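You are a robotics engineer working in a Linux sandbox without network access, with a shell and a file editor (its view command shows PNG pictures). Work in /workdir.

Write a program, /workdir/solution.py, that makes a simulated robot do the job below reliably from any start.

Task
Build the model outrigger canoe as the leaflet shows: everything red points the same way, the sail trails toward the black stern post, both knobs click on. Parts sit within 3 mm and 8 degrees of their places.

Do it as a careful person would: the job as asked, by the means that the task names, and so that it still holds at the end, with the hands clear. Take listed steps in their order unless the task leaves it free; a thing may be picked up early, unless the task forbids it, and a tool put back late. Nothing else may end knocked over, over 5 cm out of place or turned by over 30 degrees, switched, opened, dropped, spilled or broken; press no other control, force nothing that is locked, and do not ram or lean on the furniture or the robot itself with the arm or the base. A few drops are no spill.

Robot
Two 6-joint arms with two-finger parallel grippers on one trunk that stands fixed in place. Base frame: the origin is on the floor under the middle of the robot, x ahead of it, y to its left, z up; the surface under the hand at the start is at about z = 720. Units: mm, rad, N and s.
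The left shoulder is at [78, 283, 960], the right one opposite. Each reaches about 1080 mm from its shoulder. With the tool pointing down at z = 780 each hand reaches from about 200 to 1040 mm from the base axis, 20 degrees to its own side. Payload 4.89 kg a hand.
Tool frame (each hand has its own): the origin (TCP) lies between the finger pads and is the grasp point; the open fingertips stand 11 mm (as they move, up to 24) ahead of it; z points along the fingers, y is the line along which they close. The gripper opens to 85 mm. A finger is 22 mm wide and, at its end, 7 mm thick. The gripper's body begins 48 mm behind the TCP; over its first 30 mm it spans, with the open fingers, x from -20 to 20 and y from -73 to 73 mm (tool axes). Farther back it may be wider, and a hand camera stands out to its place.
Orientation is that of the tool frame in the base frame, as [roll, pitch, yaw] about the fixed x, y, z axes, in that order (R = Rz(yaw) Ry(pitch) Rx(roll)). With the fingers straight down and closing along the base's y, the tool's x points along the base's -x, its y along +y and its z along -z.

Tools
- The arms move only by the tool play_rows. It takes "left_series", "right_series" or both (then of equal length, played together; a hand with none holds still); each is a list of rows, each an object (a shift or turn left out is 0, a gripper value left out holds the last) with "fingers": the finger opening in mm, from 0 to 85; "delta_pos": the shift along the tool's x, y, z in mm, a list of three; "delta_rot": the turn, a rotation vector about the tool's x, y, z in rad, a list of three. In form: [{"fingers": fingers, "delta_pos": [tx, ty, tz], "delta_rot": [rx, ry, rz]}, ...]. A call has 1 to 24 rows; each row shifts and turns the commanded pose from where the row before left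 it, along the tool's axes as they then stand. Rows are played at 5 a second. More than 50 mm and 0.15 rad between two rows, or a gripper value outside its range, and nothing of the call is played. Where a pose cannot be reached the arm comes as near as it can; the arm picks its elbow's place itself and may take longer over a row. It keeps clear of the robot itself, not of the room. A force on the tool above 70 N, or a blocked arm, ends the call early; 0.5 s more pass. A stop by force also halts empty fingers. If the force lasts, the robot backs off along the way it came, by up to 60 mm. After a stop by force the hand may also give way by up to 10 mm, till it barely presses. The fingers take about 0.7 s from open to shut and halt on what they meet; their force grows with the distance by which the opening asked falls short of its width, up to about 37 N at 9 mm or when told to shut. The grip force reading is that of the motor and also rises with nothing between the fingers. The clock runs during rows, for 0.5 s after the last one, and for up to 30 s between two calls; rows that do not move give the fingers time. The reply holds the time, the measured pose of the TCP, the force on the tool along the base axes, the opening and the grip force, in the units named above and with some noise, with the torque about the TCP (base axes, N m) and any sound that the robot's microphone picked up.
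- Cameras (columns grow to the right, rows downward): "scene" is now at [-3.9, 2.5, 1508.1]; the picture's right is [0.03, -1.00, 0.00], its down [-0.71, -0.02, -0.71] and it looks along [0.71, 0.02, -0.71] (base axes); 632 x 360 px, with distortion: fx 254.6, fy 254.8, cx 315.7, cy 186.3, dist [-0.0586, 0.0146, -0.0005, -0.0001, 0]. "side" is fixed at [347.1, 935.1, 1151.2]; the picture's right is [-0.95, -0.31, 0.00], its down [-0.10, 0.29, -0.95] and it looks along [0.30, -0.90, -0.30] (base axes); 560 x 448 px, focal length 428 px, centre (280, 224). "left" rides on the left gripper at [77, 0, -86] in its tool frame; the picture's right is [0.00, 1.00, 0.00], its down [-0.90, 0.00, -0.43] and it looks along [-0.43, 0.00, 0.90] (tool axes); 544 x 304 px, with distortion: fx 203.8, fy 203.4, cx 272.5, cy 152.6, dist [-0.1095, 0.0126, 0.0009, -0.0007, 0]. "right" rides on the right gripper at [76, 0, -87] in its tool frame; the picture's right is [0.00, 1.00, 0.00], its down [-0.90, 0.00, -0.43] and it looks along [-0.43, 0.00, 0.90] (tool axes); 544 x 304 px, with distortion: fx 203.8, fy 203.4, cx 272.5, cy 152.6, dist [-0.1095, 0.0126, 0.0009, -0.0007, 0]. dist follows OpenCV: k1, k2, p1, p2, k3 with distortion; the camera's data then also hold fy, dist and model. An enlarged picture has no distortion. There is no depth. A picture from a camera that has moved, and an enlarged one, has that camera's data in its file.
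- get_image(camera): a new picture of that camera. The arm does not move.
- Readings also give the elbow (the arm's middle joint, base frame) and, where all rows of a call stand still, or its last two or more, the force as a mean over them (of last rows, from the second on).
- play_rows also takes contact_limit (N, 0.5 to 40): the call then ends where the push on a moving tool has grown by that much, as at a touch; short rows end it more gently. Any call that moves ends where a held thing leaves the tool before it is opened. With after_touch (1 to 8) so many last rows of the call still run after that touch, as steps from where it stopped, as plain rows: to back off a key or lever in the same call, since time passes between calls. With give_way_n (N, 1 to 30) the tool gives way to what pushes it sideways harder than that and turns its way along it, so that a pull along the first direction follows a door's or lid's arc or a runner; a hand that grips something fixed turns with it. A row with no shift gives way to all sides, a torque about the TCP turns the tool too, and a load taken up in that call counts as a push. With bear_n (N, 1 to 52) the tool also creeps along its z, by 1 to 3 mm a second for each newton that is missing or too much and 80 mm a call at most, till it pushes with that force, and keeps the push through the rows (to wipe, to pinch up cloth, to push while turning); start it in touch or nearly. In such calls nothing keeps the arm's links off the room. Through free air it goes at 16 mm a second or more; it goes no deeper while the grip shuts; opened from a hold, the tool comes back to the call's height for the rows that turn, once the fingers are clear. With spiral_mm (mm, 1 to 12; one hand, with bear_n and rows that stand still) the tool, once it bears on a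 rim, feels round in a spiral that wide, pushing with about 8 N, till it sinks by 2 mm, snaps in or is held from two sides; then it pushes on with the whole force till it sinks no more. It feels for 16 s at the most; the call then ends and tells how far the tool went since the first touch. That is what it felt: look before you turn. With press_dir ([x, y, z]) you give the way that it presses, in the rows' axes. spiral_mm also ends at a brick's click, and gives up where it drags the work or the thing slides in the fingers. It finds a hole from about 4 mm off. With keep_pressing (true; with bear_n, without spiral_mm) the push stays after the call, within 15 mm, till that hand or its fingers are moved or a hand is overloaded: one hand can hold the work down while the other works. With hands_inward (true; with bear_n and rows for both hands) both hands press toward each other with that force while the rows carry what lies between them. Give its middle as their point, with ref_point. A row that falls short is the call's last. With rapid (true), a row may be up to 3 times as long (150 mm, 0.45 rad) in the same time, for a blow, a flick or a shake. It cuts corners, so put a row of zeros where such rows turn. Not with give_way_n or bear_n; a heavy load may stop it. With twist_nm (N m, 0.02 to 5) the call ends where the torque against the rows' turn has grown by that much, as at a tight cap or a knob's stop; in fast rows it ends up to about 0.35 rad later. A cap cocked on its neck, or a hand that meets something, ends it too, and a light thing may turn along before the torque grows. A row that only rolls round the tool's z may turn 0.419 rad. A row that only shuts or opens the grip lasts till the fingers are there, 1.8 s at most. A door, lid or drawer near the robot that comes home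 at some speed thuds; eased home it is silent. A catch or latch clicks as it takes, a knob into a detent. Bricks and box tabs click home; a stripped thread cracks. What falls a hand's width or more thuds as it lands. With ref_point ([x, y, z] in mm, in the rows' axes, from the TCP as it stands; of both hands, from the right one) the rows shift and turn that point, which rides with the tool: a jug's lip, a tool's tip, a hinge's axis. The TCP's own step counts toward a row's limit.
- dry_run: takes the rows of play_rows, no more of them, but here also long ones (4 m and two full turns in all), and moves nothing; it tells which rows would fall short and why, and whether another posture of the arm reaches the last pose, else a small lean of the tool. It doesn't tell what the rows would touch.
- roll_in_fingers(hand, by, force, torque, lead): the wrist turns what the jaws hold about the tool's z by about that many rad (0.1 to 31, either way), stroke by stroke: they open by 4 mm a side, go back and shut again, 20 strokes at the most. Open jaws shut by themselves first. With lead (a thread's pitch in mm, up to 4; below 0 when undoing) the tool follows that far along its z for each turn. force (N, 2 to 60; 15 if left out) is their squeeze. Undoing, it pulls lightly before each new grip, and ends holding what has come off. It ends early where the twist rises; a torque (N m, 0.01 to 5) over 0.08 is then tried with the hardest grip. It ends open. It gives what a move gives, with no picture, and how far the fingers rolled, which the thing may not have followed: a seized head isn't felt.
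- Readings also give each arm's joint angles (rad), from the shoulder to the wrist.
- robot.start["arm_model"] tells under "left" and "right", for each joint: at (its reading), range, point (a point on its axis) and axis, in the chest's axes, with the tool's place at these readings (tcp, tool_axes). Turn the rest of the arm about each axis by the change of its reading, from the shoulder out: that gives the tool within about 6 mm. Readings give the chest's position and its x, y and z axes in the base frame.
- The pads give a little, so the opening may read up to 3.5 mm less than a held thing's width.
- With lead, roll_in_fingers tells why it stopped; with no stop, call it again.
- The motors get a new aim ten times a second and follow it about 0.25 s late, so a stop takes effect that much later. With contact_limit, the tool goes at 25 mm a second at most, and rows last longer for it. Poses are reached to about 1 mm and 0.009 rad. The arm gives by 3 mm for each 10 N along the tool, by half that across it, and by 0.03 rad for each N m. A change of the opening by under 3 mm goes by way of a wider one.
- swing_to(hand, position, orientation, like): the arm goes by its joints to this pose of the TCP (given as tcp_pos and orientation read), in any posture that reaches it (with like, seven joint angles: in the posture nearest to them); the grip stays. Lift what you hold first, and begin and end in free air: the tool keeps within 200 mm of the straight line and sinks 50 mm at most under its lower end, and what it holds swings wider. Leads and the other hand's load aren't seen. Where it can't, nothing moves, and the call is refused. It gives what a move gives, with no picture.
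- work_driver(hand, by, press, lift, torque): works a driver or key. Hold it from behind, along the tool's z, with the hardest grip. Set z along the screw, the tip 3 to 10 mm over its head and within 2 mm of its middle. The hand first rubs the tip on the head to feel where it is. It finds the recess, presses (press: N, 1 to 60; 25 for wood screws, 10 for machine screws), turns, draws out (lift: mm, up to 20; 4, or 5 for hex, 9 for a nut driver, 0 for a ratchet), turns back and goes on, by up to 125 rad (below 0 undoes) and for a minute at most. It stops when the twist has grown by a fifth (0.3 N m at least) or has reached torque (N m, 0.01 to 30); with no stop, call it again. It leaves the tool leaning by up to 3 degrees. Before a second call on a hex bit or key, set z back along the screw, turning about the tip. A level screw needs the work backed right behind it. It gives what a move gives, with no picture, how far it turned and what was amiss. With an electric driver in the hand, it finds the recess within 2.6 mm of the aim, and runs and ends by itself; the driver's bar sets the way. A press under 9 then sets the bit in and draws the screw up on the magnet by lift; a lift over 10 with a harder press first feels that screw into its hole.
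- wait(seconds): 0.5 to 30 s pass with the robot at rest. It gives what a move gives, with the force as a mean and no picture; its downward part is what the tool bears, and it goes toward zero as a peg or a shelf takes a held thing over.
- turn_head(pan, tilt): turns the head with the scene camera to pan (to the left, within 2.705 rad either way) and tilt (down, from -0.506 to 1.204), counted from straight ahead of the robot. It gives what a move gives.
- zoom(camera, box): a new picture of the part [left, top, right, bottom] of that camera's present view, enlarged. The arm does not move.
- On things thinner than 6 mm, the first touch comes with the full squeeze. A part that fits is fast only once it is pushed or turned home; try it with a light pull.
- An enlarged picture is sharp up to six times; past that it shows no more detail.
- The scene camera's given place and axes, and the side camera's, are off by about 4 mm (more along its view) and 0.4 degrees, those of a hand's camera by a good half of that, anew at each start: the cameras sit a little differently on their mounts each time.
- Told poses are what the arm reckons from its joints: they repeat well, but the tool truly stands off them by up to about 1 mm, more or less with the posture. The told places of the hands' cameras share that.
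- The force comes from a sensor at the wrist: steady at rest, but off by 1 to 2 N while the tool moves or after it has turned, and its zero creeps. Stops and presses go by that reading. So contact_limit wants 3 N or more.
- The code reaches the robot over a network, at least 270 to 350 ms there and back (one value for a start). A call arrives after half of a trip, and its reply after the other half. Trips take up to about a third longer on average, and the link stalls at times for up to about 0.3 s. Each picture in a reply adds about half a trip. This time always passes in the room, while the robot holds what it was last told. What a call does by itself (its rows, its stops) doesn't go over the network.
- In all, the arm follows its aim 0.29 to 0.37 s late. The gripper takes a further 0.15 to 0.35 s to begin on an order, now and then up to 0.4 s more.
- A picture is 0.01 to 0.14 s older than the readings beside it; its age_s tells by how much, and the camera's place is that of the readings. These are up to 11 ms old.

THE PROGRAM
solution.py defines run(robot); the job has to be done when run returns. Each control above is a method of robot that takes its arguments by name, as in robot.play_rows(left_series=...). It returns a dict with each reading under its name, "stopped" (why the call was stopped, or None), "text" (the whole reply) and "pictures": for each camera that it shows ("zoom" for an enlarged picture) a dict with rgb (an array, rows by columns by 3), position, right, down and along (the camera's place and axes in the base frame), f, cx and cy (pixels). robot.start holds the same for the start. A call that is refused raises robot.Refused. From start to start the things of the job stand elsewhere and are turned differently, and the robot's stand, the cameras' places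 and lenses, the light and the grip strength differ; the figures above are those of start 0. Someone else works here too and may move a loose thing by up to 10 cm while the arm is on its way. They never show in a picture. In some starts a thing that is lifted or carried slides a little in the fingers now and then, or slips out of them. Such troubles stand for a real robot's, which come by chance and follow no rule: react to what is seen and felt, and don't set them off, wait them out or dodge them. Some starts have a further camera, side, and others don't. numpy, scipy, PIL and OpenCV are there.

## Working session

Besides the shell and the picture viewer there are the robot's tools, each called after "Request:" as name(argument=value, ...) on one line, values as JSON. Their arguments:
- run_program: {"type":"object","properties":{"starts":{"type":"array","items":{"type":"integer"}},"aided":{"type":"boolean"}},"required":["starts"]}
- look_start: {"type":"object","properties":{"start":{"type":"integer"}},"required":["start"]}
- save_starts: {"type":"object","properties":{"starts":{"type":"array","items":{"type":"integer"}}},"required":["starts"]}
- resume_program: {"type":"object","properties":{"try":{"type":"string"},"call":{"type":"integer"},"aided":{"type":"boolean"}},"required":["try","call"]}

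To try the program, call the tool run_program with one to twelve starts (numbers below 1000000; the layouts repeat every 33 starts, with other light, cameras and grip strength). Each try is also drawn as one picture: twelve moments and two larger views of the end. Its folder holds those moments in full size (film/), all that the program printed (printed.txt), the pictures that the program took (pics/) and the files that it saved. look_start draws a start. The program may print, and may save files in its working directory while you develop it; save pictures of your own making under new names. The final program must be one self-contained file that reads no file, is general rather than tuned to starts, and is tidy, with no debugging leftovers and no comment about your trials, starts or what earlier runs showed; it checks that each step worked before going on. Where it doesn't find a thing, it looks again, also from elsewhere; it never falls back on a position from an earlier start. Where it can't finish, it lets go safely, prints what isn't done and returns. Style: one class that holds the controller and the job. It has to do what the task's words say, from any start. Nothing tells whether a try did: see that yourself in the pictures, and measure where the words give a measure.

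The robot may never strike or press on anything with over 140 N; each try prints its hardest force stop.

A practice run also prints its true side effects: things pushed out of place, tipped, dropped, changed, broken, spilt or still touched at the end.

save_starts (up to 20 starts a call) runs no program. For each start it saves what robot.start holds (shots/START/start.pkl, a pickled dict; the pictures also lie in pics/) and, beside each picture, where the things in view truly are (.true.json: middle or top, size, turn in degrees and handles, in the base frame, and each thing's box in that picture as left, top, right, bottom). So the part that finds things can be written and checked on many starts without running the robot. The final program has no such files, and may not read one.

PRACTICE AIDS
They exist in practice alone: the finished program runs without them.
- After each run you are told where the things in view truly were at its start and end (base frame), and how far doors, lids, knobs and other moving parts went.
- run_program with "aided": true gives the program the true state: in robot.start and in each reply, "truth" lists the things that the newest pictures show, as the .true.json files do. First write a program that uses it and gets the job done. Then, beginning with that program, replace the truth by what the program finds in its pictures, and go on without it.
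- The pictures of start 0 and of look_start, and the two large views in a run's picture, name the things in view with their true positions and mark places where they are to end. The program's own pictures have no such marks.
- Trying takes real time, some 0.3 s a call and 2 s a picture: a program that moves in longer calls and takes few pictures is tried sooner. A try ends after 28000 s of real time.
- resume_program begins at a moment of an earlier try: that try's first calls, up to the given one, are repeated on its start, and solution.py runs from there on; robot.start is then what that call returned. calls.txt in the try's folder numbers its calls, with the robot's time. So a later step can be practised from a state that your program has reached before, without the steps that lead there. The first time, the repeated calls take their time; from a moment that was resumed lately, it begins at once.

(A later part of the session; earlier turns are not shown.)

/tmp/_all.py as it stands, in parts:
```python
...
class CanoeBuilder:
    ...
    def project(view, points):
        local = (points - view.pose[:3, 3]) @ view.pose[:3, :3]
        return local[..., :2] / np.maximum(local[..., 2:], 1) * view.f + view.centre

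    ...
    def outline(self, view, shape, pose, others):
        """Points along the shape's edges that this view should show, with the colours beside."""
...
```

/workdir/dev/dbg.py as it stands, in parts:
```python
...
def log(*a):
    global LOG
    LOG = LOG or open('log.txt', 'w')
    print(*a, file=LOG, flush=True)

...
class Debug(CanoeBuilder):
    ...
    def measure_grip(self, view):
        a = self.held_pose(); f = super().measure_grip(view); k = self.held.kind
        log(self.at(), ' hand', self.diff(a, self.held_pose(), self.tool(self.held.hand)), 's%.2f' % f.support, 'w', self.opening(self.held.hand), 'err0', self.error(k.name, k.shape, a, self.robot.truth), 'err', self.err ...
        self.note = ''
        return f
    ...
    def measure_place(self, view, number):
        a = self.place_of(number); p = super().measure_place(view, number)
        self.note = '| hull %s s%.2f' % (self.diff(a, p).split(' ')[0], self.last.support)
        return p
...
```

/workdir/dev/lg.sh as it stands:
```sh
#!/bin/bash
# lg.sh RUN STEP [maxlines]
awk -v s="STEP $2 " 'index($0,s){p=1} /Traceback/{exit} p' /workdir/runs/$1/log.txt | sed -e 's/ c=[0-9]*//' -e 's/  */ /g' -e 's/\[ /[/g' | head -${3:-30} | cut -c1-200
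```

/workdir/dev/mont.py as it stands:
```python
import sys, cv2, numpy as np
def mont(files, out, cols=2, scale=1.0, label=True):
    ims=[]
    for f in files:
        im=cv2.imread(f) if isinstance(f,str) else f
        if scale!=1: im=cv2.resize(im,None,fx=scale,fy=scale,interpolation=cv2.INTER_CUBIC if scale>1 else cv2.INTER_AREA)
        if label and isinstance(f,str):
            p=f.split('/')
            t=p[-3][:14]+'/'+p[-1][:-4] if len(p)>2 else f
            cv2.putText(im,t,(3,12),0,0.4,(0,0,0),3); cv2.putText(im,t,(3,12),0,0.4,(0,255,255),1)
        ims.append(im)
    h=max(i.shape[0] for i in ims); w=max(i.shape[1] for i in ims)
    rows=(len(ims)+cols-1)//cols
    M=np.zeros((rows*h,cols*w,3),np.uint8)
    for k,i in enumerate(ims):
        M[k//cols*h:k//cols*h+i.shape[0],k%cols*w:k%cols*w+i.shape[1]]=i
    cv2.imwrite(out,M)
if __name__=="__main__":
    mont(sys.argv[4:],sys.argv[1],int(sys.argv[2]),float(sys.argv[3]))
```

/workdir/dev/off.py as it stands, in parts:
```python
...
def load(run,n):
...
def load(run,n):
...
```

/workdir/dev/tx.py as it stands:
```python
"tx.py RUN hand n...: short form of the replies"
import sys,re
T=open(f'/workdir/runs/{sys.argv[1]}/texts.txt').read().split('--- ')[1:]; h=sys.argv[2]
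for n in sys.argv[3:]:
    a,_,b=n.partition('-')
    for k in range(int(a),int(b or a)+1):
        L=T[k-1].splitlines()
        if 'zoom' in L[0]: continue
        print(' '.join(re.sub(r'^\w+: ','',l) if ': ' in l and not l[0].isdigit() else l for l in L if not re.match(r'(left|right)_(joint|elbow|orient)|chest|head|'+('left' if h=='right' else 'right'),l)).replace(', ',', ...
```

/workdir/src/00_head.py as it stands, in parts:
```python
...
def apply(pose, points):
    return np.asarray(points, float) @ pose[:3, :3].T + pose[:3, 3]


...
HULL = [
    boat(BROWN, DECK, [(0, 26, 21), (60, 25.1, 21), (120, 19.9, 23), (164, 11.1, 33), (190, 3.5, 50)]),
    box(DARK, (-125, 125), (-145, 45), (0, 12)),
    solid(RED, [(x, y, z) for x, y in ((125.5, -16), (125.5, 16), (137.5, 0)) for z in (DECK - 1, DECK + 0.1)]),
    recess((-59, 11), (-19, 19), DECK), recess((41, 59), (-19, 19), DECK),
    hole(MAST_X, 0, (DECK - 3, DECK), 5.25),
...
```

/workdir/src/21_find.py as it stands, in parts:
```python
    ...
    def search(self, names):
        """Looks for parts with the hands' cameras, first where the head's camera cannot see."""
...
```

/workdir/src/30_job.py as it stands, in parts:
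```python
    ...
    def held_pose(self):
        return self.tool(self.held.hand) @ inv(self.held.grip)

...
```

```bash
cd /workdir && for r in runs/017_*; do echo $r; awk '/ REVIEW$/{p=1;n=0;t=$2} p&&/VERIFY/{n++; if ($0 ~ /False/ || $0 ~ /b 0\.[012]/ || $0 ~ /seen 0\.([012]|3[0-5])/) print "   ", $0} /REVIEWED/{print "  review", n, t, $2; p=0}' $r/log.txt | sed -e 's/ c=[0-9]*//' -e 's/  */ /g' | cut -c1-170; done
```

```text
runs/017_start33
 [131 t=319] VERIFY True [-0.5,0.7,0.6] [0.3,0.1,0.0]° b 0.86 seen 0.21 goal-truth [ 0.1 -1.1 0.5] yaw -74 tilt 0 | hull [0.1,1.1,-0.4] s0.64
 [133 t=324] VERIFY True [-0.7,0.3,-0.1] [-0.1,-0.3,0.0]° b 0.48 seen 0.21 goal-truth [-1.5 -0.3 0.5] yaw -74 tilt 0 | hull [-0.8,-1.7,0.0] s0.71
 [135 t=329] VERIFY True [-0.1,0.3,0.2] [0.4,-0.8,0.3]° b 0.65 seen 0.30 goal-truth [ 0.6 -0.1 0.5] yaw -104 tilt 0 | hull [0.5,1.3,-0.3] s0.63
 [138 t=338] VERIFY True [-0.3,-0.2,0.2] [0.1,-0.2,0.0]° b 0.67 seen 0.20 goal-truth [-0. 0. 0.5] yaw -104 tilt 0 | hull [-0.1,-0.6,-0.8] s0.76
 review 9 t=313 t=343
 [296 t=682] VERIFY True [-0.5,0.7,0.6] [0.3,0.5,0.0]° b 0.81 seen 0.21 goal-truth [-0.2 -0.6 0.5] yaw -74 tilt 0 | hull [0.1,0.7,-0.1] s0.62
 [298 t=688] VERIFY True [-0.4,0.2,-0.1] [-0.1,-0.1,0.0]° b 0.81 seen 0.20 goal-truth [ 0.1 -0.1 0.5] yaw -74 tilt 0 | hull [-0.6,0.3,0.0] s0.81
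 [300 t=693] VERIFY True [0.2,0.0,-0.1] [-0.1,0.1,0.2]° b 0.70 seen 0.34 goal-truth [-0.1 0.5 0.5] yaw -104 tilt 0 | hull [1.3,0.1,-0.3] s0.63
 [302 t=697] VERIFY True [-0.7,-0.7,-0.2] [0.3,-0.8,0.0]° b 0.60 seen 0.21 goal-truth [-0.3 0.5 0.5] yaw -104 tilt 0 | hull [0.0,-0.1,-0.3] s0.77
 review 16 t=677 t=701
runs/017_start34
 [127 t=300] VERIFY True [0.1,0.8,0.7] [0.3,0.7,0.0]° b 0.84 seen 0.19 goal-truth [1.4 0.2 0.4] yaw 179 tilt 0 | hull [0.0,1.0,-0.4] s0.63
 [129 t=305] VERIFY True [0.0,0.4,-0.2] [-0.2,0.0,0.0]° b 0.54 seen 0.20 goal-truth [-0.1 0. 0.4] yaw 179 tilt 0 | hull [0.2,-1.4,0.0] s0.71
 [131 t=309] VERIFY True [0.3,0.9,0.7] [0.2,-0.6,0.1]° b 0.73 seen 0.29 goal-truth [0.7 0. 0.4] yaw -159 tilt 0 | hull [-0.1,1.5,-0.3] s0.63
 [133 t=313] VERIFY True [0.1,-0.5,0.0] [0.2,0.1,0.0]° b 0.56 seen 0.21 goal-truth [-0.1 0.5 0.4] yaw -159 tilt 0 | hull [-0.4,-0.8,0.4] s0.70
 review 9 t=294 t=317
 [294 t=646] VERIFY True [-0.1,0.7,0.6] [0.3,0.5,0.0]° b 0.93 seen 0.19 goal-truth [ 1.9 -0.3 0.4] yaw 179 tilt 0 | hull [0.0,0.7,-0.6] s0.65
 [296 t=651] VERIFY True [-0.5,0.6,-0.1] [-0.2,-0.6,0.0]° b 0.60 seen 0.21 goal-truth [0. 0. 0.4] yaw 179 tilt 0 | hull [-0.3,-1.9,0.2] s0.73
 [298 t=656] VERIFY True [0.1,0.8,0.7] [0.4,-0.9,0.3]° b 0.77 seen 0.29 goal-truth [ 0.7 -0.5 0.4] yaw -159 tilt 0 | hull [0.9,1.8,-0.4] s0.65
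 [300 t=660] VERIFY True [0.1,-0.9,-0.1] [0.4,0.0,0.0]° b 0.55 seen 0.20 goal-truth [-0.3 0.6 0.4] yaw -159 tilt 0 | hull [-1.1,-1.0,0.1] s0.61
 review 16 t=640 t=665
runs/017_start35
 [119 t=280] VERIFY True [0.5,0.0,0.0] [0.1,0.0,0.0]° b 0.87 seen 0.21 goal-truth [0.4 0.3 0.6] yaw -98 tilt 0 | hull [0.0,0.1,0.2] s0.75
 [121 t=286] VERIFY True [0.3,-0.2,0.0] [0.1,0.1,0.0]° b 0.69 seen 0.20 goal-truth [ 0.8 -0. 0.6] yaw -98 tilt 0 | hull [0.3,0.4,0.4] s0.75
 [123 t=290] VERIFY True [0.1,-0.1,-0.1] [0.0,0.1,0.1]° b 0.70 seen 0.30 goal-truth [0.5 1.2 0.6] yaw 165 tilt 0 | hull [-0.4,-0.1,0.2] s0.75
 [126 t=300] VERIFY True [0.4,-0.3,-0.1] [0.1,0.2,0.0]° b 0.78 seen 0.20 goal-truth [0.1 0.5 0.6] yaw 165 tilt 0 | hull [0.7,-0.4,-0.3] s0.86
 review 9 t=275 t=304
 [204 t=464] VERIFY True [0.5,-0.1,-0.1] [0.0,-0.2,0.0]° b 0.83 seen 0.21 goal-truth [-1.2 0.6 0.6] yaw -98 tilt 0 | hull [0.0,0.0,0.2] s0.77
 [206 t=482] VERIFY True [0.3,0.0,-0.1] [0.0,0.2,0.0]° b 0.76 seen 0.20 goal-truth [0.3 0.9 0.6] yaw -98 tilt 0 | hull [-0.3,1.5,0.2] s0.81
 [208 t=487] VERIFY True [-0.1,-0.4,-0.3] [-0.1,-0.4,0.1]° b 0.70 seen 0.31 goal-truth [-0.7 0.5 0.6] yaw 165 tilt 0 | hull [0.0,-0.9,0.0] s0.76
 [211 t=497] VERIFY True [0.4,-0.3,0.0] [0.2,0.2,0.0]° b 0.96 seen 0.20 goal-truth [-0.4 0.4 0.6] yaw 165 tilt 0 | hull [0.1,0.3,-0.5] s0.73
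 review 12 t=464 t=501
 [323 t=759] VERIFY True [0.5,0.0,-0.1] [0.1,0.1,0.0]° b 0.83 seen 0.21 goal-truth [-1.2 1.9 0.6] yaw -98 tilt 0 | hull [0.0,0.1,0.2] s0.71
 [325 t=766] VERIFY True [0.1,-0.5,0.1] [0.2,0.0,0.0]° b 0.57 seen 0.20 goal-truth [-0.2 0.8 0.6] yaw -98 tilt 0 | hull [1.2,1.0,-0.5] s0.67
 [327 t=771] VERIFY True [-0.4,-0.4,-0.3] [-0.1,-0.5,0.1]° b 0.64 seen 0.30 goal-truth [-0.7 1.8 0.6] yaw 165 tilt 0 | hull [-2.0,-1.3,0.0] s0.69
 [329 t=776] VERIFY True [0.5,0.0,0.0] [0.0,0.2,0.0]° b 0.61 seen 0.20 goal-truth [-0.2 0.7 0.6] yaw 165 tilt 0 | hull [1.1,0.5,-0.6] s0.68
 review 16 t=754 t=781
runs/017_start43
 [113 t=261] VERIFY True [0.2,0.4,0.4] [0.1,0.9,0.0]° b 0.81 seen 0.23 goal-truth [0.4 0.6 0.2] yaw -84 tilt 0 | hull [0.0,0.3,-0.3] s0.72
 [115 t=266] VERIFY True [0.0,0.5,-0.1] [-0.2,0.0,0.0]° b 0.51 seen 0.20 goal-truth [-0.3 0.5 0.2] yaw -84 tilt 0 | hull [0.1,-0.7,0.0] s0.64
 [117 t=270] VERIFY True [-0.2,0.2,0.2] [-0.3,-0.3,-0.1]° b 0.78 seen 0.21 goal-truth [ 0.8 -0.5 0.2] yaw -172 tilt 0 | hull [-0.3,0.6,-0.2] s0.72
 [120 t=279] VERIFY True [-0.2,0.2,-0.1] [0.0,-0.1,0.0]° b 0.74 seen 0.20 goal-truth [-0.8 -0.5 0.2] yaw -172 tilt 0 | hull [0.0,-1.6,-0.3] s0.73
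 review 9 t=256 t=283
 [272 t=594] VERIFY True [0.4,0.3,0.3] [0.2,1.1,0.1]° b 0.77 seen 0.23 goal-truth [-0.2 0.1 0.2] yaw -84 tilt 0 | hull [0.0,0.2,-0.3] s0.69
 [274 t=599] VERIFY True [-0.1,0.6,-0.1] [-0.2,0.0,0.0]° b 0.47 seen 0.21 goal-truth [-0.4 0.5 0.2] yaw -84 tilt 0 | hull [-0.4,-0.2,0.1] s0.67
 [276 t=604] VERIFY True [-0.3,-0.2,-0.1] [-0.8,0.5,0.1]° b 0.74 seen 0.20 goal-truth [ 0.1 -0.9 0.2] yaw -172 tilt 0 | hull [0.4,0.0,-0.3] s0.69
 [279 t=613] VERIFY True [-0.2,0.1,0.0] [-0.1,-0.1,0.0]° b 0.57 seen 0.20 goal-truth [-0.5 -0.8 0.2] yaw -172 tilt 0 | hull [-0.1,-0.6,-0.1] s0.76
 review 16 t=588 t=618
runs/017_start45
 [123 t=296] VERIFY True [0.8,0.0,0.1] [0.2,0.3,0.0]° b 0.78 seen 0.25 goal-truth [-1.1 -0.4 0.6] yaw 65 tilt 0 | hull [-0.1,-0.3,0.3] s0.73
 [125 t=301] VERIFY True [-0.9,0.6,0.0] [-0.2,-0.4,0.0]° b 0.48 seen 0.22 goal-truth [-0.3 -0.7 0.6] yaw 65 tilt 0 | hull [0.3,0.8,-0.2] s0.68
 [127 t=305] VERIFY True [-0.1,0.0,0.0] [0.2,0.0,0.0]° b 0.89 seen 0.24 goal-truth [0.3 0.5 0.6] yaw -164 tilt 0 | hull [-0.5,-0.5,0.2] s0.73
 [129 t=309] VERIFY True [0.2,0.4,-0.1] [-0.1,0.0,0.0]° b 0.45 seen 0.20 goal-truth [0.2 0.4 0.6] yaw -164 tilt 0 | hull [0.1,-0.1,-0.2] s0.69
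 review 9 t=291 t=314
 [297 t=690] VERIFY True [0.7,0.0,0.0] [0.3,-0.1,0.0]° b 0.77 seen 0.25 goal-truth [-0.9 0.2 0.6] yaw 65 tilt 0 | hull [0.0,-0.3,0.4] s0.67
 [299 t=696] VERIFY True [-0.2,0.7,-0.1] [-0.2,0.0,0.0]° b 0.47 seen 0.20 goal-truth [ 0.2 -0.6 0.6] yaw 65 tilt 0 | hull [0.8,1.1,0.1] s0.68
 [301 t=701] VERIFY True [-0.3,-0.1,-0.1] [0.2,-0.9,0.0]° b 0.83 seen 0.26 goal-truth [-0.5 1.2 0.6] yaw -164 tilt 0 | hull [-0.7,-1.2,0.1] s0.67
 [303 t=707] VERIFY True [-0.1,0.5,-0.1] [-0.1,0.0,0.0]° b 0.50 seen 0.20 goal-truth [0.1 0.3 0.6] yaw -164 tilt 0 | hull [0.9,0.6,0.0] s0.67
 review 16 t=684 t=711
runs/017_start46
 [112 t=252] VERIFY False [-0.8,2.0,0.9] [0.5,0.6,0.5]° b 0.90 seen 0.94 goal-truth [ 0.9 -0.3 0.6] yaw -90 tilt 0 | hull [0.0,0.2,-0.4] s0.64
 [114 t=257] VERIFY False [-0.7,1.6,1.1] [0.1,-0.7,0.0]° b 0.74 seen 0.29 goal-truth [ 0.2 -0.2 0.6] yaw -179 tilt 0 | hull [-0.4,1.9,-0.2] s0.57
 [116 t=260] VERIFY True [-0.1,0.4,0.0] [-0.2,-0.1,0.0]° b 0.81 seen 0.20 goal-truth [-0.7 -0.3 0.6] yaw -179 tilt 0 | hull [0.1,-0.9,-0.8] s0.68
 [118 t=265] VERIFY True [-0.1,0.4,0.4] [-0.3,0.5,-0.1]° b 0.80 seen 0.18 goal-truth [ 2.4 -0.3 0.6] yaw -126 tilt 0 | hull [-0.6,1.1,-0.5] s0.58
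 [120 t=269] VERIFY True [0.0,0.8,0.0] [-0.3,0.0,0.0]° b 0.59 seen 0.21 goal-truth [ 0.5 -0.8 0.6] yaw -126 tilt 0 | hull [0.5,-1.9,-0.5] s0.68
 review 10 t=248 t=273
 [269 t=579] VERIFY True [-0.4,1.2,0.8] [0.3,-0.6,0.0]° b 0.78 seen 0.29 goal-truth [ 0.4 -0.2 0.6] yaw -180 tilt 0 | hull [0.0,0.7,-0.3] s0.55
 [271 t=585] VERIFY True [-0.2,0.3,-0.1] [-0.1,-0.1,0.0]° b 0.60 seen 0.20 goal-truth [-0.4 -0.8 0.6] yaw -180 tilt 0 | hull [0.7,-0.8,-0.1] s0.76
 [273 t=589] VERIFY True [0.3,0.9,0.7] [-0.2,0.8,0.1]° b 0.76 seen 0.15 goal-truth [ 1.9 -0.3 0.6] yaw -126 tilt 0 | hull [-0.6,1.0,-0.3] s0.54
 review 15 t=574 t=593
runs/017_start47
 [283 t=769] VERIFY True [0.6,0.1,0.1] [0.1,-0.8,-0.1]° b 0.82 seen 0.25 goal-truth [-0.1 0.2 0.3] yaw -69 tilt 0 | hull [0.0,0.1,0.0] s0.71
 [285 t=775] VERIFY True [-0.3,-0.4,0.0] [0.2,-0.2,0.0]° b 0.65 seen 0.20 goal-truth [-0. 0.4 0.3] yaw -69 tilt 0 | hull [-0.2,0.0,0.2] s0.75
 [287 t=779] VERIFY True [-0.2,-0.4,-0.4] [0.1,-2.1,-0.2]° b 0.63 seen 0.30 goal-truth [-0.8 0.2 0.3] yaw 165 tilt 0 | hull [0.3,0.1,0.0] s0.71
 [290 t=789] VERIFY True [0.0,-0.2,-0.1] [0.1,0.0,0.0]° b 0.16 seen 0.20 goal-truth [-0.1 -0. 0.3] yaw 165 tilt 0 | hull [0.2,0.7,0.2] s0.68
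 review 9 t=764 t=793
 [435 t=1111] VERIFY True [0.3,0.2,0.2] [0.2,-0.2,-0.1]° b 0.82 seen 0.26 goal-truth [ 0.2 -0.6 0.3] yaw -69 tilt 0 | hull [0.1,0.1,0.0] s0.71
 [437 t=1118] VERIFY True [-0.3,-0.5,0.0] [0.2,-0.1,0.0]° b 0.65 seen 0.20 goal-truth [-0.4 0.3 0.3] yaw -69 tilt 0 | hull [-0.9,-0.6,0.0] s0.75
 [439 t=1123] VERIFY True [-0.3,-0.1,-0.2] [0.4,-1.5,-0.3]° b 0.66 seen 0.30 goal-truth [ 0.1 -0.5 0.3] yaw 165 tilt 0 | hull [0.6,0.1,0.0] s0.72
 [442 t=1132] VERIFY True [0.1,0.0,-0.1] [0.1,0.0,0.0]° b 0.15 seen 0.20 goal-truth [ 0.1 -0.2 0.3] yaw 165 tilt 0 | hull [-0.4,0.0,0.1] s0.65
 review 16 t=1106 t=1137
runs/017_start48
 [153 t=368] VERIFY False [-0.9,2.4,1.5] [0.7,-0.7,-0.4]° b 0.83 seen 0.94 goal-truth [ 0.4 -0.5 0.6] yaw -90 tilt 0 | hull [0.0,0.1,-0.3] s0.54
 [155 t=373] VERIFY True [0.2,1.0,1.0] [-0.3,-0.6,0.0]° b 0.38 seen 0.19 goal-truth [108.8 -3.4 49.6] yaw 97 tilt 90 | hull [0.1,0.4,-0.3] s0.46
 [157 t=377] VERIFY True [-0.1,0.6,0.0] [-0.3,0.0,0.0]° b 0.46 seen 0.20 goal-truth [108.9 -4.1 49.6] yaw 97 tilt 90 | hull [0.7,0.1,-0.7] s0.57
 [159 t=381] VERIFY True [-1.0,-1.5,0.7] [0.1,0.2,0.0]° b 0.04 seen 0.55 goal-truth [108.7 -4. 49.6] yaw 97 tilt 90 | hull [-0.1,-0.2,-0.6] s0.44
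 [159 t=381] VERIFY True [0.6,-0.3,-0.5] [0.4,-0.5,0.2]° b 0.42 seen 0.35 goal-truth [ 0.9 -0.6 0.6] yaw -57 tilt 0 | hull [-0.5,0.2,-0.4] s0.46
 review 8 t=363 t=413
 [223 t=551] VERIFY False [-0.3,2.4,1.5] [0.8,-0.5,-0.3]° b 0.83 seen 0.94 goal-truth [-0.1 -0.9 0.6] yaw -90 tilt 0 | hull [-0.2,0.0,-0.3] s0.51
 [225 t=556] VERIFY False [-0.2,1.8,1.6] [0.5,0.1,0.0]° b 0.84 seen 0.14 goal-truth [ 0.4 -0.9 0.6] yaw -90 tilt 180 | hull [0.2,0.5,-0.3] s0.45
 [227 t=559] VERIFY True [0.1,-0.1,0.0] [0.0,0.0,0.0]° b 0.66 seen 0.20 goal-truth [-0.2 -0.7 0.6] yaw -90 tilt 180 | hull [-0.2,-0.6,-1.1] s0.69
 [229 t=564] VERIFY False [1.1,1.8,1.4] [0.6,-0.6,0.1]° b 0.59 seen 0.31 goal-truth [ 1.2 -0.9 0.6] yaw -57 tilt 0 | hull [0.2,0.6,-0.2] s0.45
 [231 t=567] VERIFY False [2.0,0.8,0.1] [-1.4,1.8,0.2]° b 0.75 seen 0.97 goal-truth [ 0.9 -0.5 0.6] yaw 90 tilt 0 | hull [-0.2,0.3,-0.2] s0.46
 review 10 t=545 t=572
 [407 t=981] VERIFY False [-0.6,2.5,1.5] [0.7,-0.6,-0.3]° b 0.83 seen 0.94 goal-truth [-0.3 0.2 0.6] yaw -90 tilt 0 | hull [0.0,0.2,-0.4] s0.47
 [409 t=986] VERIFY True [-0.8,-0.4,-0.4] [0.4,-0.6,0.0]° b 0.45 seen 0.27 goal-truth [-0.6 0.1 0.6] yaw -90 tilt 180 | hull [-0.6,-0.2,-0.5] s0.45
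 [411 t=991] VERIFY True [-0.3,0.9,0.0] [-0.4,-0.1,0.0]° b 0.67 seen 0.20 goal-truth [-0.4 -1. 0.6] yaw -90 tilt 180 | hull [1.1,0.2,-0.2] s0.58
 [413 t=995] VERIFY False [-2.0,-0.3,-1.0] [-0.4,0.1,1.4]° b 0.75 seen 0.93 goal-truth [0.3 0.4 1.1] yaw -90 tilt 0 | hull [0.2,0.0,-0.5] s0.44
 [416 t=1007] VERIFY False [3.0,0.0,-1.3] [0.7,0.3,0.1]° b 0.81 seen 0.96 goal-truth [ 1.1 -0.5 0.6] yaw -89 tilt 0 | hull [0.5,-0.3,-0.5] s0.46
 review 17 t=975 t=1018
runs/017_start50
 [123 t=304] VERIFY True [-0.5,0.2,0.2] [0.1,0.9,-0.1]° b 0.76 seen 0.24 goal-truth [ 0.9 -0.4 0.9] yaw -47 tilt 0 | hull [0.0,0.3,-0.3] s0.76
 [125 t=310] VERIFY True [0.1,0.1,-0.2] [0.0,0.0,0.0]° b 0.69 seen 0.20 goal-truth [ 0.2 -0.1 0.9] yaw -47 tilt 0 | hull [-0.3,-0.7,0.1] s0.70
 [127 t=314] VERIFY True [0.2,0.4,0.3] [0.2,-1.0,0.1]° b 0.78 seen 0.27 goal-truth [0.2 0.7 0.9] yaw 76 tilt 0 | hull [0.4,0.4,-0.3] s0.75
 [130 t=324] VERIFY True [0.2,0.4,0.0] [-0.2,0.1,0.0]° b 0.76 seen 0.21 goal-truth [-1. 0.1 0.9] yaw 76 tilt 0 | hull [0.6,-1.2,-0.3] s0.75
 review 9 t=299 t=328
 [289 t=691] VERIFY True [-0.6,0.2,0.1] [0.0,0.8,-0.1]° b 0.73 seen 0.25 goal-truth [ 1. -0.3 0.9] yaw -47 tilt 0 | hull [-0.1,0.2,-0.2] s0.70
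 [291 t=698] VERIFY True [-0.1,0.1,-0.2] [0.0,0.0,0.0]° b 0.71 seen 0.20 goal-truth [0.2 0.1 0.9] yaw -47 tilt 0 | hull [-0.3,-0.9,0.1] s0.81
 [293 t=702] VERIFY True [-0.1,0.4,0.3] [0.2,-1.2,0.2]° b 0.74 seen 0.25 goal-truth [0.4 0.7 0.9] yaw 76 tilt 0 | hull [-0.1,0.5,-0.1] s0.71
 [296 t=712] VERIFY True [-0.6,0.4,-0.1] [-0.1,-0.4,0.0]° b 0.66 seen 0.21 goal-truth [-0.3 -0.1 0.9] yaw 76 tilt 0 | hull [0.8,-0.7,-0.2] s0.73
 review 16 t=685 t=717
runs/017_start51
 [119 t=283] VERIFY False [-0.8,2.1,1.3] [0.7,0.0,-0.2]° b 0.84 seen 0.94 goal-truth [-0.3 1.7 0.5] yaw -90 tilt 0 | hull [-1.7,-0.1,-0.4] s0.54
 [121 t=289] VERIFY True [-0.8,1.0,0.8] [0.7,0.2,0.0]° b 0.75 seen 0.29 goal-truth [0.7 1.6 0.5] yaw 103 tilt 0 | hull [-1.1,1.0,-0.2] s0.48
 [123 t=292] VERIFY True [-0.2,-0.2,-0.1] [0.1,-0.1,0.0]° b 0.58 seen 0.20 goal-truth [ 0.2 -0.1 0.5] yaw 103 tilt 0 | hull [1.7,-0.5,-0.3] s0.67
 [126 t=303] VERIFY True [-0.4,1.3,1.2] [0.7,-0.2,-0.1]° b 0.75 seen 0.24 goal-truth [0.6 0.5 0.5] yaw 176 tilt 0 | hull [-1.1,1.1,-0.2] s0.47
 [129 t=312] VERIFY True [-0.3,-0.1,0.0] [0.0,-0.3,0.0]° b 0.59 seen 0.21 goal-truth [ 0. -0.4 0.5] yaw 176 tilt 0 | hull [0.9,-0.6,-0.1] s0.70
 [131 t=317] VERIFY False [2.4,0.3,0.0] [-1.2,1.3,-0.5]° b 0.83 seen 0.95 goal-truth [0.1 2. 0.5] yaw -90 tilt 0 | hull [-2.5,0.5,-0.2] s0.52
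 [133 t=321] VERIFY False [-2.4,-0.3,-0.5] [-1.2,-0.9,-0.4]° b 0.86 seen 0.95 goal-truth [ 0.9 -0.4 0.5] yaw -90 tilt 0 | hull [0.4,0.7,-0.1] s0.49
 review 12 t=278 t=324
 [296 t=681] VERIFY False [-0.1,2.1,1.2] [0.5,-0.1,-0.2]° b 0.82 seen 0.94 goal-truth [-0.5 0.1 0.5] yaw -90 tilt 0 | hull [-0.7,0.1,-0.3] s0.50
 [299 t=689] VERIFY False [-1.8,0.6,0.4] [0.0,0.6,0.1]° b 0.48 seen 0.35 goal-truth [1. 0.2 0.5] yaw 103 tilt 0 | hull [-1.0,-0.5,-0.8] s0.48
 [301 t=693] VERIFY True [-0.5,0.4,-0.1] [-0.2,-0.5,0.0]° b 0.68 seen 0.21 goal-truth [ 1. -0.3 0.5] yaw 103 tilt 0 | hull [0.5,0.0,0.1] s0.71
 [303 t=697] VERIFY True [-0.4,0.7,0.6] [0.3,0.0,-0.1]° b 0.69 seen 0.27 goal-truth [1.4 0.2 0.5] yaw 176 tilt 0 | hull [-0.7,0.0,-0.6] s0.46
 [306 t=707] VERIFY True [-0.4,-0.2,-0.1] [0.1,-0.2,0.0]° b 0.49 seen 0.20 goal-truth [ 0.1 -0.4 0.5] yaw 176 tilt 0 | hull [0.6,-1.3,0.1] s0.75
 [308 t=711] VERIFY False [2.0,0.2,-0.1] [-1.2,1.5,-0.2]° b 0.80 seen 0.87 goal-truth [0.1 1.2 0.5] yaw -90 tilt 0 | hull [-1.2,0.5,-0.3] s0.48
 [310 t=716] VERIFY False [-2.0,-0.2,-0.4] [-1.1,-0.9,-0.3]° b 0.85 seen 0.87 goal-truth [ 0.5 -0.3 0.5] yaw -90 tilt 0 | hull [0.2,0.5,-0.3] s0.48
 [312 t=719] VERIFY False [-2.2,-0.4,-1.2] [-0.5,0.0,0.5]° b 0.73 seen 0.91 goal-truth [-0.4 0.3 1. ] yaw -90 tilt 0 | hull [0.3,0.2,-0.6] s0.47
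 [315 t=731] VERIFY False [2.4,-0.1,-1.3] [0.9,0.3,0.3]° b 0.86 seen 0.96 goal-truth [1.4 0. 0.5] yaw -89 tilt 0 | hull [-0.3,0.2,-0.5] s0.47
 review 21 t=675 t=743
runs/017_start52
 [126 t=311] VERIFY True [-0.2,0.1,0.1] [0.5,-0.5,0.0]° b 0.89 seen 0.26 goal-truth [ 0.3 0.2 -0.1] yaw 46 tilt 0 | hull [0.0,0.1,-0.1] s0.75
 [128 t=316] VERIFY True [-0.7,-0.6,-0.2] [0.3,-0.7,0.0]° b 0.62 seen 0.21 goal-truth [-0. -0.3 -0.1] yaw 46 tilt 0 | hull [0.4,-0.3,-0.2] s0.71
 [130 t=321] VERIFY True [-1.0,-0.2,-0.1] [0.3,-0.6,0.2]° b 0.67 seen 0.33 goal-truth [ 0.6 0.1 -0.1] yaw 165 tilt 0 | hull [-0.1,0.4,0.0] s0.74
 [133 t=331] VERIFY True [-0.1,0.9,-0.1] [-0.4,-0.1,0.0]° b 0.48 seen 0.20 goal-truth [ 0.8 -0. -0.1] yaw 165 tilt 0 | hull [0.1,0.2,0.1] s0.70
 review 9 t=305 t=335
 [290 t=683] VERIFY True [-0.4,0.1,0.1] [0.6,-0.8,0.0]° b 0.80 seen 0.28 goal-truth [-0.7 0.1 -0.1] yaw 46 tilt 0 | hull [-0.1,0.1,-0.1] s0.69
 [292 t=689] VERIFY True [0.1,-0.2,0.0] [0.1,0.0,0.0]° b 0.62 seen 0.20 goal-truth [ 0.1 -0.5 -0.1] yaw 46 tilt 0 | hull [0.6,0.8,0.1] s0.70
 [294 t=694] VERIFY True [-1.1,-0.2,-0.1] [0.2,-0.9,0.6]° b 0.56 seen 0.32 goal-truth [-0.4 0.2 -0.1] yaw 166 tilt 0 | hull [-0.3,-0.7,-0.3] s0.69
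 [296 t=698] VERIFY True [-0.3,0.5,0.0] [-0.1,-0.1,0.0]° b 0.56 seen 0.21 goal-truth [ 0.2 -0. -0.1] yaw 166 tilt 0 | hull [0.2,0.6,0.1] s0.67
 review 16 t=677 t=703
runs/017_start68
 [119 t=280] VERIFY True [0.3,0.4,0.4] [-0.1,0.3,0.0]° b 0.84 seen 0.21 goal-truth [-0.3 0.2 0.4] yaw -108 tilt 0 | hull [0.0,0.4,-0.2] s0.73
 [121 t=285] VERIFY True [-0.3,0.3,-0.1] [-0.1,-0.1,0.0]° b 0.59 seen 0.20 goal-truth [0.4 0.1 0.4] yaw -108 tilt 0 | hull [0.1,0.7,0.2] s0.73
 [123 t=290] VERIFY True [-1.1,0.3,0.4] [-0.2,0.3,0.1]° b 0.35 seen 0.25 goal-truth [0.4 0.2 0.4] yaw 165 tilt 0 | hull [0.1,-0.4,-0.4] s0.73
 [126 t=300] VERIFY True [-0.3,0.1,-0.2] [-0.1,-0.1,0.0]° b 0.48 seen 0.20 goal-truth [-0.1 -0.7 0.4] yaw 165 tilt 0 | hull [0.9,-0.5,0.0] s0.79
 review 9 t=274 t=304
 [286 t=653] VERIFY True [-0.4,0.4,0.4] [0.1,-0.4,0.0]° b 0.86 seen 0.18 goal-truth [-2. 1.2 0.4] yaw -108 tilt 0 | hull [-0.1,0.3,-0.1] s0.70
 [288 t=659] VERIFY True [-0.3,0.8,0.0] [-0.3,-0.4,0.0]° b 0.55 seen 0.20 goal-truth [-1. -0. 0.4] yaw -108 tilt 0 | hull [1.2,1.0,-0.1] s0.68
 [290 t=663] VERIFY True [-1.3,0.3,0.4] [0.7,-0.6,0.3]° b 0.50 seen 0.25 goal-truth [-1.1 1.1 0.4] yaw 165 tilt 0 | hull [-1.6,-0.8,-0.4] s0.69
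 review 15 t=648 t=666
```

```bash
cd /workdir && grep -A22 "prepared" runs/017_start47/log.txt | cut -c1-150; bash dev/lg.sh 017_start48 4 34
```

```text
[95] t=297 cpu=74 prepared missing ['strut']
    hull [835.4  18.7 720.2] [ -0.    0.  -89.7] err [ 0.4 -1.6  0.7]
    block [696.1 355.2 720.1] [ -0.    0.  -89.8] err [ 0.1 -3.8  0.1]
    leaflet [972.5  50.7 720.3] [ -0.    0.1 -91.9] err None
    rack [ 785.6 -495.5  720.2] [  0.   -0.  -89.9] err None
    stern post [747.2 342.7 779.1] up [0. 0. 1.] b 0.82 err [ 1.2 -1.3  0.1]
    sail [805.2 362.  855.1] up [ 0. -0.  1.] b 0.94 err [-0.8 -0.   0.1]
    prow board [868.3 293.6 734.4] up [-0.4  0.   0.9] b 0.70 err [-0.7 -0.4  0.4]
    boom [ 869.8 -271.3  724.5] up [ 0. -0.  1.] b 0.81 err [ 0.8 -1.3 -0.5]
    seat [1040.3 -283.3  724.1] up [0. 0. 1.] b 0.83 err [-0.7 -0.3  0.1]
    boom [ 813.2 -210.1  724.4] up [ 0. -0.  1.] b 0.77 err [ 0.2 -1.1 -0.6]
    float [ 749.1 -353.9  731. ] up [-0. -0.  1.] b 0.77 err [ 1.1 -0.9  0. ]
    knob [ 975.3 -359.1  728.7] up [0. 0. 1.] b 0.84 err [ 0.3 -1.1  0.7]
    mast [630.6 357.1 777.8] up [-0. -0.  1.] b 0.81 err [-5.4 -1.9  0.8]
    strut [658.2 150.2 743. ] up [-0.  0.  1.] b 0.72 err [ 0.2  0.2 -0. ]
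    knob [ 654.9 -425.4  728.7] up [0. 0. 1.] b 0.80 err [ 1.9 -2.4  0.7]
    strut [592.6 271.3 727.4] up [-1.  0. -0.] b 0.45 err [-0.4  0.3  0.4]
table 720.2733453712345
[95 t=297 c=74] STEP 0 float
[98 t=303 c=75] PICK float right cost 0.7 None w 25 tilt 0 at [ 747.9 -353.4  731.1] b 0.86 err [-0.1 -0.4  0.1]
[101 t=310 c=75]   grasped right w 24.8 miss [0.4,-0.5,0.0] [0.1,0.0,0.1]° F [0.3, 0.1, 0.2]
[106 t=320 c=76]  hand [0.1,0.1,-0.1] [0.0,0.4,0.0]° s0.82 w 24.8 err0 [-0.1 -0.9  0.2] err [-0.1 -0.9  0.4] yaw -90 tilt 0 | hull [-0.9,-0.4,-1.0] s0
      off [0.8,0.8,19.1] [-0.1,0.3,0.2]° F [0.1, 0.1, -0.3]
[105 t=267] STEP 4 boom
[108 t=274] PICK boom left cost 7.6 None w 14 tilt 9 at [869.2 24.5 725.5] b 0.82 err [0.2 -0.5 0.5]
[111 t=282] grasped left w 14.0 miss [0.4,-0.3,-0.7] [-0.1,0.0,0.1]° F [0.1, -0.1, 0.3]
[116 t=293] hand [-0.2,0.0,0.0] [0.0,0.1,0.1]° s0.76 w 14.0 err0 [-1.5 -0.8 1.1] err [-1.3 -0.8 1.1] yaw 90 tilt 0 | hull [-0.3,0.5,-0.9] s0.75
 off [0.5,-0.6,31.4] [-0.3,0.2,-0.1]° F [0.2, -0.5, -0.1]
[119 t=298] hand [0.3,0.0,-0.1] [0.0,-0.8,0.0]° s0.64 w 14.0 err0 [-0.8 -0.8 -1.2] err [-1. -0.8 -1.2] yaw 90 tilt 4 | hull [0.0,-0.2,-0.8] s0.76
 off [0.6,-0.1,16.1] [1.1,0.2,-0.1]° F [-0.6, -0.5, 0.9]
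[123 t=305] hand [-0.1,0.1,-0.4] [0.0,-0.8,0.0]° s0.64 w 14.0 err0 [-0.9 -1.2 -1.8] err [-0.9 -1.1 -1.3] yaw 90 tilt 5 | hull [0.0,0.2,-0.9] s0.75
 off [-0.1,0.8,16.0] [1.2,0.1,-0.2]° F [-0.1, -0.8, 1.6]
[127 t=313] hand [-1.7,0.0,-3.2] [0.1,-7.5,0.0]° s0.74 w 14.0 err0 [-1. -0.8 -4.3] err [0.2 -0.8 -0.8] yaw 90 tilt 8 | hull [-0.1,0.4,-1.1] s0.78
 off [-0.2,-0.5,11.7] [7.5,0.0,-0.2]° F [-0.5, -1.0, 0.6]
[131 t=321] hand [0.4,0.0,0.0] [0.0,-0.5,0.1]° s0.71 w 14.0 err0 [0.3 -1.2 -2.8] err [-0.1 -1.2 -2.8] yaw 90 tilt 5 | hull [0.0,-0.5,-1.0] s0.78
 off [0.1,1.8,14.6] [0.8,0.2,-0.2]° F [-0.3, 0.3, 0.7]
[135 t=329] hand [-0.5,0.1,-4.5] [0.1,-8.3,-0.3]° s0.72 w 14.0 err0 [-0.3 -0.9 -5.1] err [0.2 -0.8 -0.6] yaw 90 tilt 8 | hull [0.0,0.1,-1.1] s0.82
 off [0.8,-0.1,11.0] [8.1,0.0,0.2]° F [-1.3, -1.9, 1.6]
[140 t=340] hand [0.7,-0.1,0.2] [-0.1,-0.8,0.3]° s0.60 w 14.0 err0 [0.6 -0.9 -8.7] err [-0.1 -1. -8.8] yaw 89 tilt 15 | hull [0.0,0.2,-1.2] s0.74
 off [-1.0,0.5,-7.2] [1.0,0.1,-0.7]° F [2.4, 0.6, 2.3]
[146 t=354] hand [0.3,-0.4,0.1] [-0.2,-0.2,0.4]° s0.53 w 14.0 err0 [0.6 -1.3 -10.7] err [0.3 -1.7 -10.7] yaw 90 tilt 17 | hull [0.3,0.2,-1.1] s0.74
 off [0.4,1.7,-4.2] [0.1,0.3,-0.4]° F [0.1, -0.4, -0.5]
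[149 t=359] VERIFY True [0.1,-0.9,-0.4] [1.3,0.0,0.1]° b 0.64 seen 0.93 goal-truth [-0.6 -1.1 1.6] yaw 91 tilt 17 | hull [-0.2,-0.2,-1.2] s0.79
[151 t=363] VERIFY True [0.2,0.5,0.1] [0.4,-0.1,-2.6]° b 0.46 seen 0.97 goal-truth [-1.3 -0.5 1.6] yaw 91 tilt 17 | hull [-0.6,-0.7,-1.0] s0.74
[151 t=363] REVIEW
[153 t=368] VERIFY False [-0.9,2.4,1.5] [0.7,-0.7,-0.4]° b 0.83 seen 0.94 goal-truth [0.4 -0.5 0.6] yaw -90 tilt 0 | hull [0.0,0.1,-0.3] s0.54
[155 t=373] VERIFY True [-0.4,0.3,0.2] [-0.1,0.2,0.2]° b 0.94 seen 0.80 goal-truth [0.5 -0.3 0.6] yaw -90 tilt 0 | hull [-0.2,0.1,-0.6] s0.68
[155 t=373] VERIFY True [0.2,1.0,1.0] [-0.3,-0.6,0.0]° b 0.38 seen 0.19 goal-truth [108.8 -3.4 49.6] yaw 97 tilt 90 | hull [0.1,0.4,-0.3] s0.46
[157 t=377] VERIFY True [-0.1,0.6,0.0] [-0.3,0.0,0.0]° b 0.46 seen 0.20 goal-truth [108.9 -4.1 49.6] yaw 97 tilt 90 | hull [0.7,0.1,-0.7] s0.57
[159 t=381] VERIFY True [-1.0,-1.5,0.7] [0.1,0.2,0.0]° b 0.04 seen 0.55 goal-truth [108.7 -4. 49.6] yaw 97 tilt 90 | hull [-0.1,-0.2,-0.6] s0.44
[159 t=381] TROUBLE the strut is not in its place ['verify']
[159 t=381] VERIFY True [0.6,-0.3,-0.5] [0.4,-0.5,0.2]° b 0.42 seen 0.35 goal-truth [0.9 -0.6 0.6] yaw -57 tilt 0 | hull [-0.5,0.2,-0.4] s0.46
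[159 t=381] VERIFY True [1.2,0.8,0.3] [-1.4,1.5,0.2]° b 0.74 seen 0.97 goal-truth [0.3 -0.1 0.6] yaw 90 tilt 0 | hull [-0.5,0.0,-0.3] s0.45
[159 t=381] VERIFY True [-1.0,0.1,0.1] [-0.1,-0.1,0.2]° b 0.63 seen 0.97 goal-truth [-0.6 -1.1 1.6] yaw 91 tilt 17 | hull [1.0,0.1,-0.4] s0.46
[162 t=389] PICK boom left cost 0.7 None w 14 tilt 0 at [727.1 -1.7 793.5] b 0.70 err [-1.9 -1.7 1.5]
[165 t=397] grasped left w 14.0 miss [0.2,0.1,-0.3] [0.1,-0.1,0.2]° F [-0.9, -1.4, 0.6]
[167 t=400] LAY_ASIDE
```

```bash
cd /workdir && cat dev/pecks.py dev/see.py dev/ov.py; python3 - <<'EOF'
import glob,re,collections
c=collections.defaultdict(list)
for r in sorted(glob.glob('runs/017_*')):
    k=None;n=0
    for l in open(r+'/log.txt'):
        m=re.search(r'STEP (\d+) (.*)',l)
        if m or 'REVIEW' in l:
            if k and n: c[k].append(n-1)
            k=m and m.group(2); n=0
        if ' off ' in l: n+=1
for k,v in c.items(): print(k,v)
EOF
```

```text
import sys,glob,re,collections
N=collections.defaultdict(list); B=[]
for r in sorted(sum((glob.glob('/workdir/runs/'+p) for p in sys.argv[2:]),[])):
    cur=None
    for l in open(r+'/log.txt'):
        if ' PICK ' in l: cur=[l.split(' PICK ')[1].split()[0],[]]
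        elif cur and l.strip().startswith('off '): cur[1].append(l.split('off ')[1].split(' F')[0])
        elif cur and ('VERIFY' in l or 'TROUBLE' in l):
            if cur[1]:
                N[cur[0]].append(len(cur[1])-1)
                if cur[0]==sys.argv[1] and len(cur[1])>2: B.append((r.split('/')[-1],cur[1][1:7]))
            cur=None
for k,v in N.items(): print(k,sorted(collections.Counter(v).items()))
for b in B: print(*b)
"python3 dev/see.py RUN scale cols n n n ... : views with the world as known after them"
exec(open('/workdir/dev/off.py').read())
run=sys.argv[1]; L=views(run); ims=[]
for n in map(int,sys.argv[4:]):
    b,v,d=load(run,n); b2=load(run,L[min(L.index(n)+1,len(L)-1)])[0]
    ims.append(show(b2,v,float(sys.argv[2]),f"{n} {d['stack'][-1]}"))
if ims: mont(ims,'/tmp/m.png',int(sys.argv[3]))
else: print([(n,load(run,n)[2]['stack'][-1]) for n in L])
"overview beliefs on saved first views"
exec(open('/workdir/dev/off.py').read())
class R:
    Refused=KeyError
    def __init__(s,b): s.b=b
    def turn_head(s,**k): return s.b.state
    def get_image(s,**k): return {'pictures':{'scene':s.b.lenses['scene']}}
runs=[os.path.basename(r) for p in sys.argv[1:] for r in sorted(glob.glob('/workdir/runs/'+p)) if os.path.isdir(r+'/v')]
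for run in runs:
    n=views(run)[0]; b,v,d=load(run,n); b.robot=R(b); b.park=lambda h:None; b.look=lambda *a:v
    out=[]; b.trace_fixture=lambda n,F: out.append(n[0]+'%.2f'%(F[0].support if F else 0)); t=time.time()
    try: b.overview()
    except RuntimeError as e: out.append(str(e))
    N={'hull':'canoe hull','block':'parts block','rack':'plug rack','leaflet':'leaflet'}
    err={k:[int(norm((apply(p,middle_of(FIXTURES[k]))-t_['centre'])[:2])) for t_ in d['truth0'] if t_['name']==N[k]] for k,p in b.fixtures.items()}
    print(run,' '.join(out),err,'%.1fs'%(time.time()-t),flush=True)
float [1, 1, 1, 1, 1, 1, 1, 1, 1, 1, 1, 1]
strut [1, 2, 1, 1, 1, 1, 1, 1, 1, 1, 1, 1, 2, 1, 1, 1, 1, 1, 1, 1, 1, 1, 1, 1, 1]
boom [1, 1, 1, 1, 1, 1, 1, 1, 1, 1, 1, 1, 1, 1, 1, 7, 1, 1, 1, 1, 1, 1, 1, 1, 1]
knob [1, 1, 1, 1, 1, 1, 1, 1, 1, 1, 1, 1, 1, 1, 1, 1, 1, 1, 1, 1, 1, 1, 1, 1]
seat [1, 1, 1, 1, 1, 1, 2, 2, 1, 1, 1, 1]
prow board [1, 1, 1, 1, 2, 1, 1, 1, 1, 1, 1, 1]
stern post [1, 1, 1, 1, 1, 1, 1, 1, 1, 1, 1, 1]
mast [1, 1, 1, 1, 1, 1, 1, 1, 1, 1, 1, 1]
sail [1, 1, 1, 1, 1, 1, 1, 1, 1, 1, 1, 1]
```

```bash
cd /workdir && cat > /tmp/a.py <<'EOF'
exec(open('/workdir/dev/off.py').read())
ims=[]
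for n in (116,119,123,127):
    b,v,d=load('017_start48',n)
    place=b.measure_place(v,4); b.measure_grip([v])
    c=b.project(v,apply(b.fixtures['hull'],(70,0,89))); k=6
    im=cv2.resize((v.level[:,:,::-1]**.8*255).astype(np.uint8),None,fx=k,fy=k,interpolation=cv2.INTER_CUBIC)
    for sh,T,col in ((b.held.kind.shape,b.held_pose(),(0,255,0)),(HULL,b.last.pose,(255,128,0))):
        px=np.rint((b.outline(v,sh,T,[])[1]+.5)*k-.5).astype(int)
        for p in px: cv2.circle(im,tuple(int(a) for a in p),1,col,-1)
    x,y=(c*k).astype(int); ims.append(im[max(y-200,0):y+200,max(x-250,0):x+250].copy())
    if n==116: ims.append(cv2.resize(im,None,fx=500/im.shape[1],fy=500/im.shape[1],interpolation=cv2.INTER_AREA))
mont(ims,'/tmp/m.png',3)
EOF
OMP_NUM_THREADS=1 python3 /tmp/a.py; python3 dev/tx.py 017_start48 left 115-124
```

```text
115 play_rows {'contact_limit': 8}  292.7 [700.0,-1.8,846.1] [-0.5,-0.2,-0.1] [0.03,-0.06,0.03] 14.0 38.0 left joints allow a turn about the tool's z of: [3.491,-2.618]
117 play_rows {}  295.2 [700.9,-1.7,838.4] [-0.4,-0.4,0.2] [0.05,-0.05,0.03] 14.0 38.5 left joints allow a turn about the tool's z of: [3.491,-2.618]
118 play_rows {'contact_limit': 9.12}  298.4 [700.3,-1.8,830.5] [-0.5,0.6,0.9] [-0.03,-0.09,0.02] 14.0 38.0 left joints allow a turn about the tool's z of: [3.491,-2.618] stopped in row 11 (left hand): the force on the tool changed by as much as was asked; the commanded pose now lies on the row's line,as far along as the tool go
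120 play_rows {'contact_limit': 7}  300.8 [700.5,-1.7,838.8] [-0.1,-0.1,0.1] [0.02,-0.01,0.0] 14.0 37.4 left joints allow a turn about the tool's z of: [3.491,-2.618]
121 play_rows {}  302.1 [701.3,-0.9,838.3] [0.0,-0.2,0.4] [0.03,0.0,-0.01] 14.0 37.7 left joints allow a turn about the tool's z of: [3.491,-2.618]
122 play_rows {'contact_limit': 9.12}  305.3 [701.7,-1.1,830.3] [-0.8,0.1,1.6] [0.01,-0.2,0.02] 14.0 38.2 left joints allow a turn about the tool's z of: [3.491,-2.618] stopped in row 12 (left hand): the force on the tool changed by as much as was asked; the commanded pose now lies on the row's line,as far along as the tool got
124 play_rows {'contact_limit': 7}  307.8 [701.3,-1.3,838.7] [0.6,0.1,-0.1] [0.0,0.09,-0.02] 14.0 38.0 left joints allow a turn about the tool's z of: [3.491,-2.618]
```

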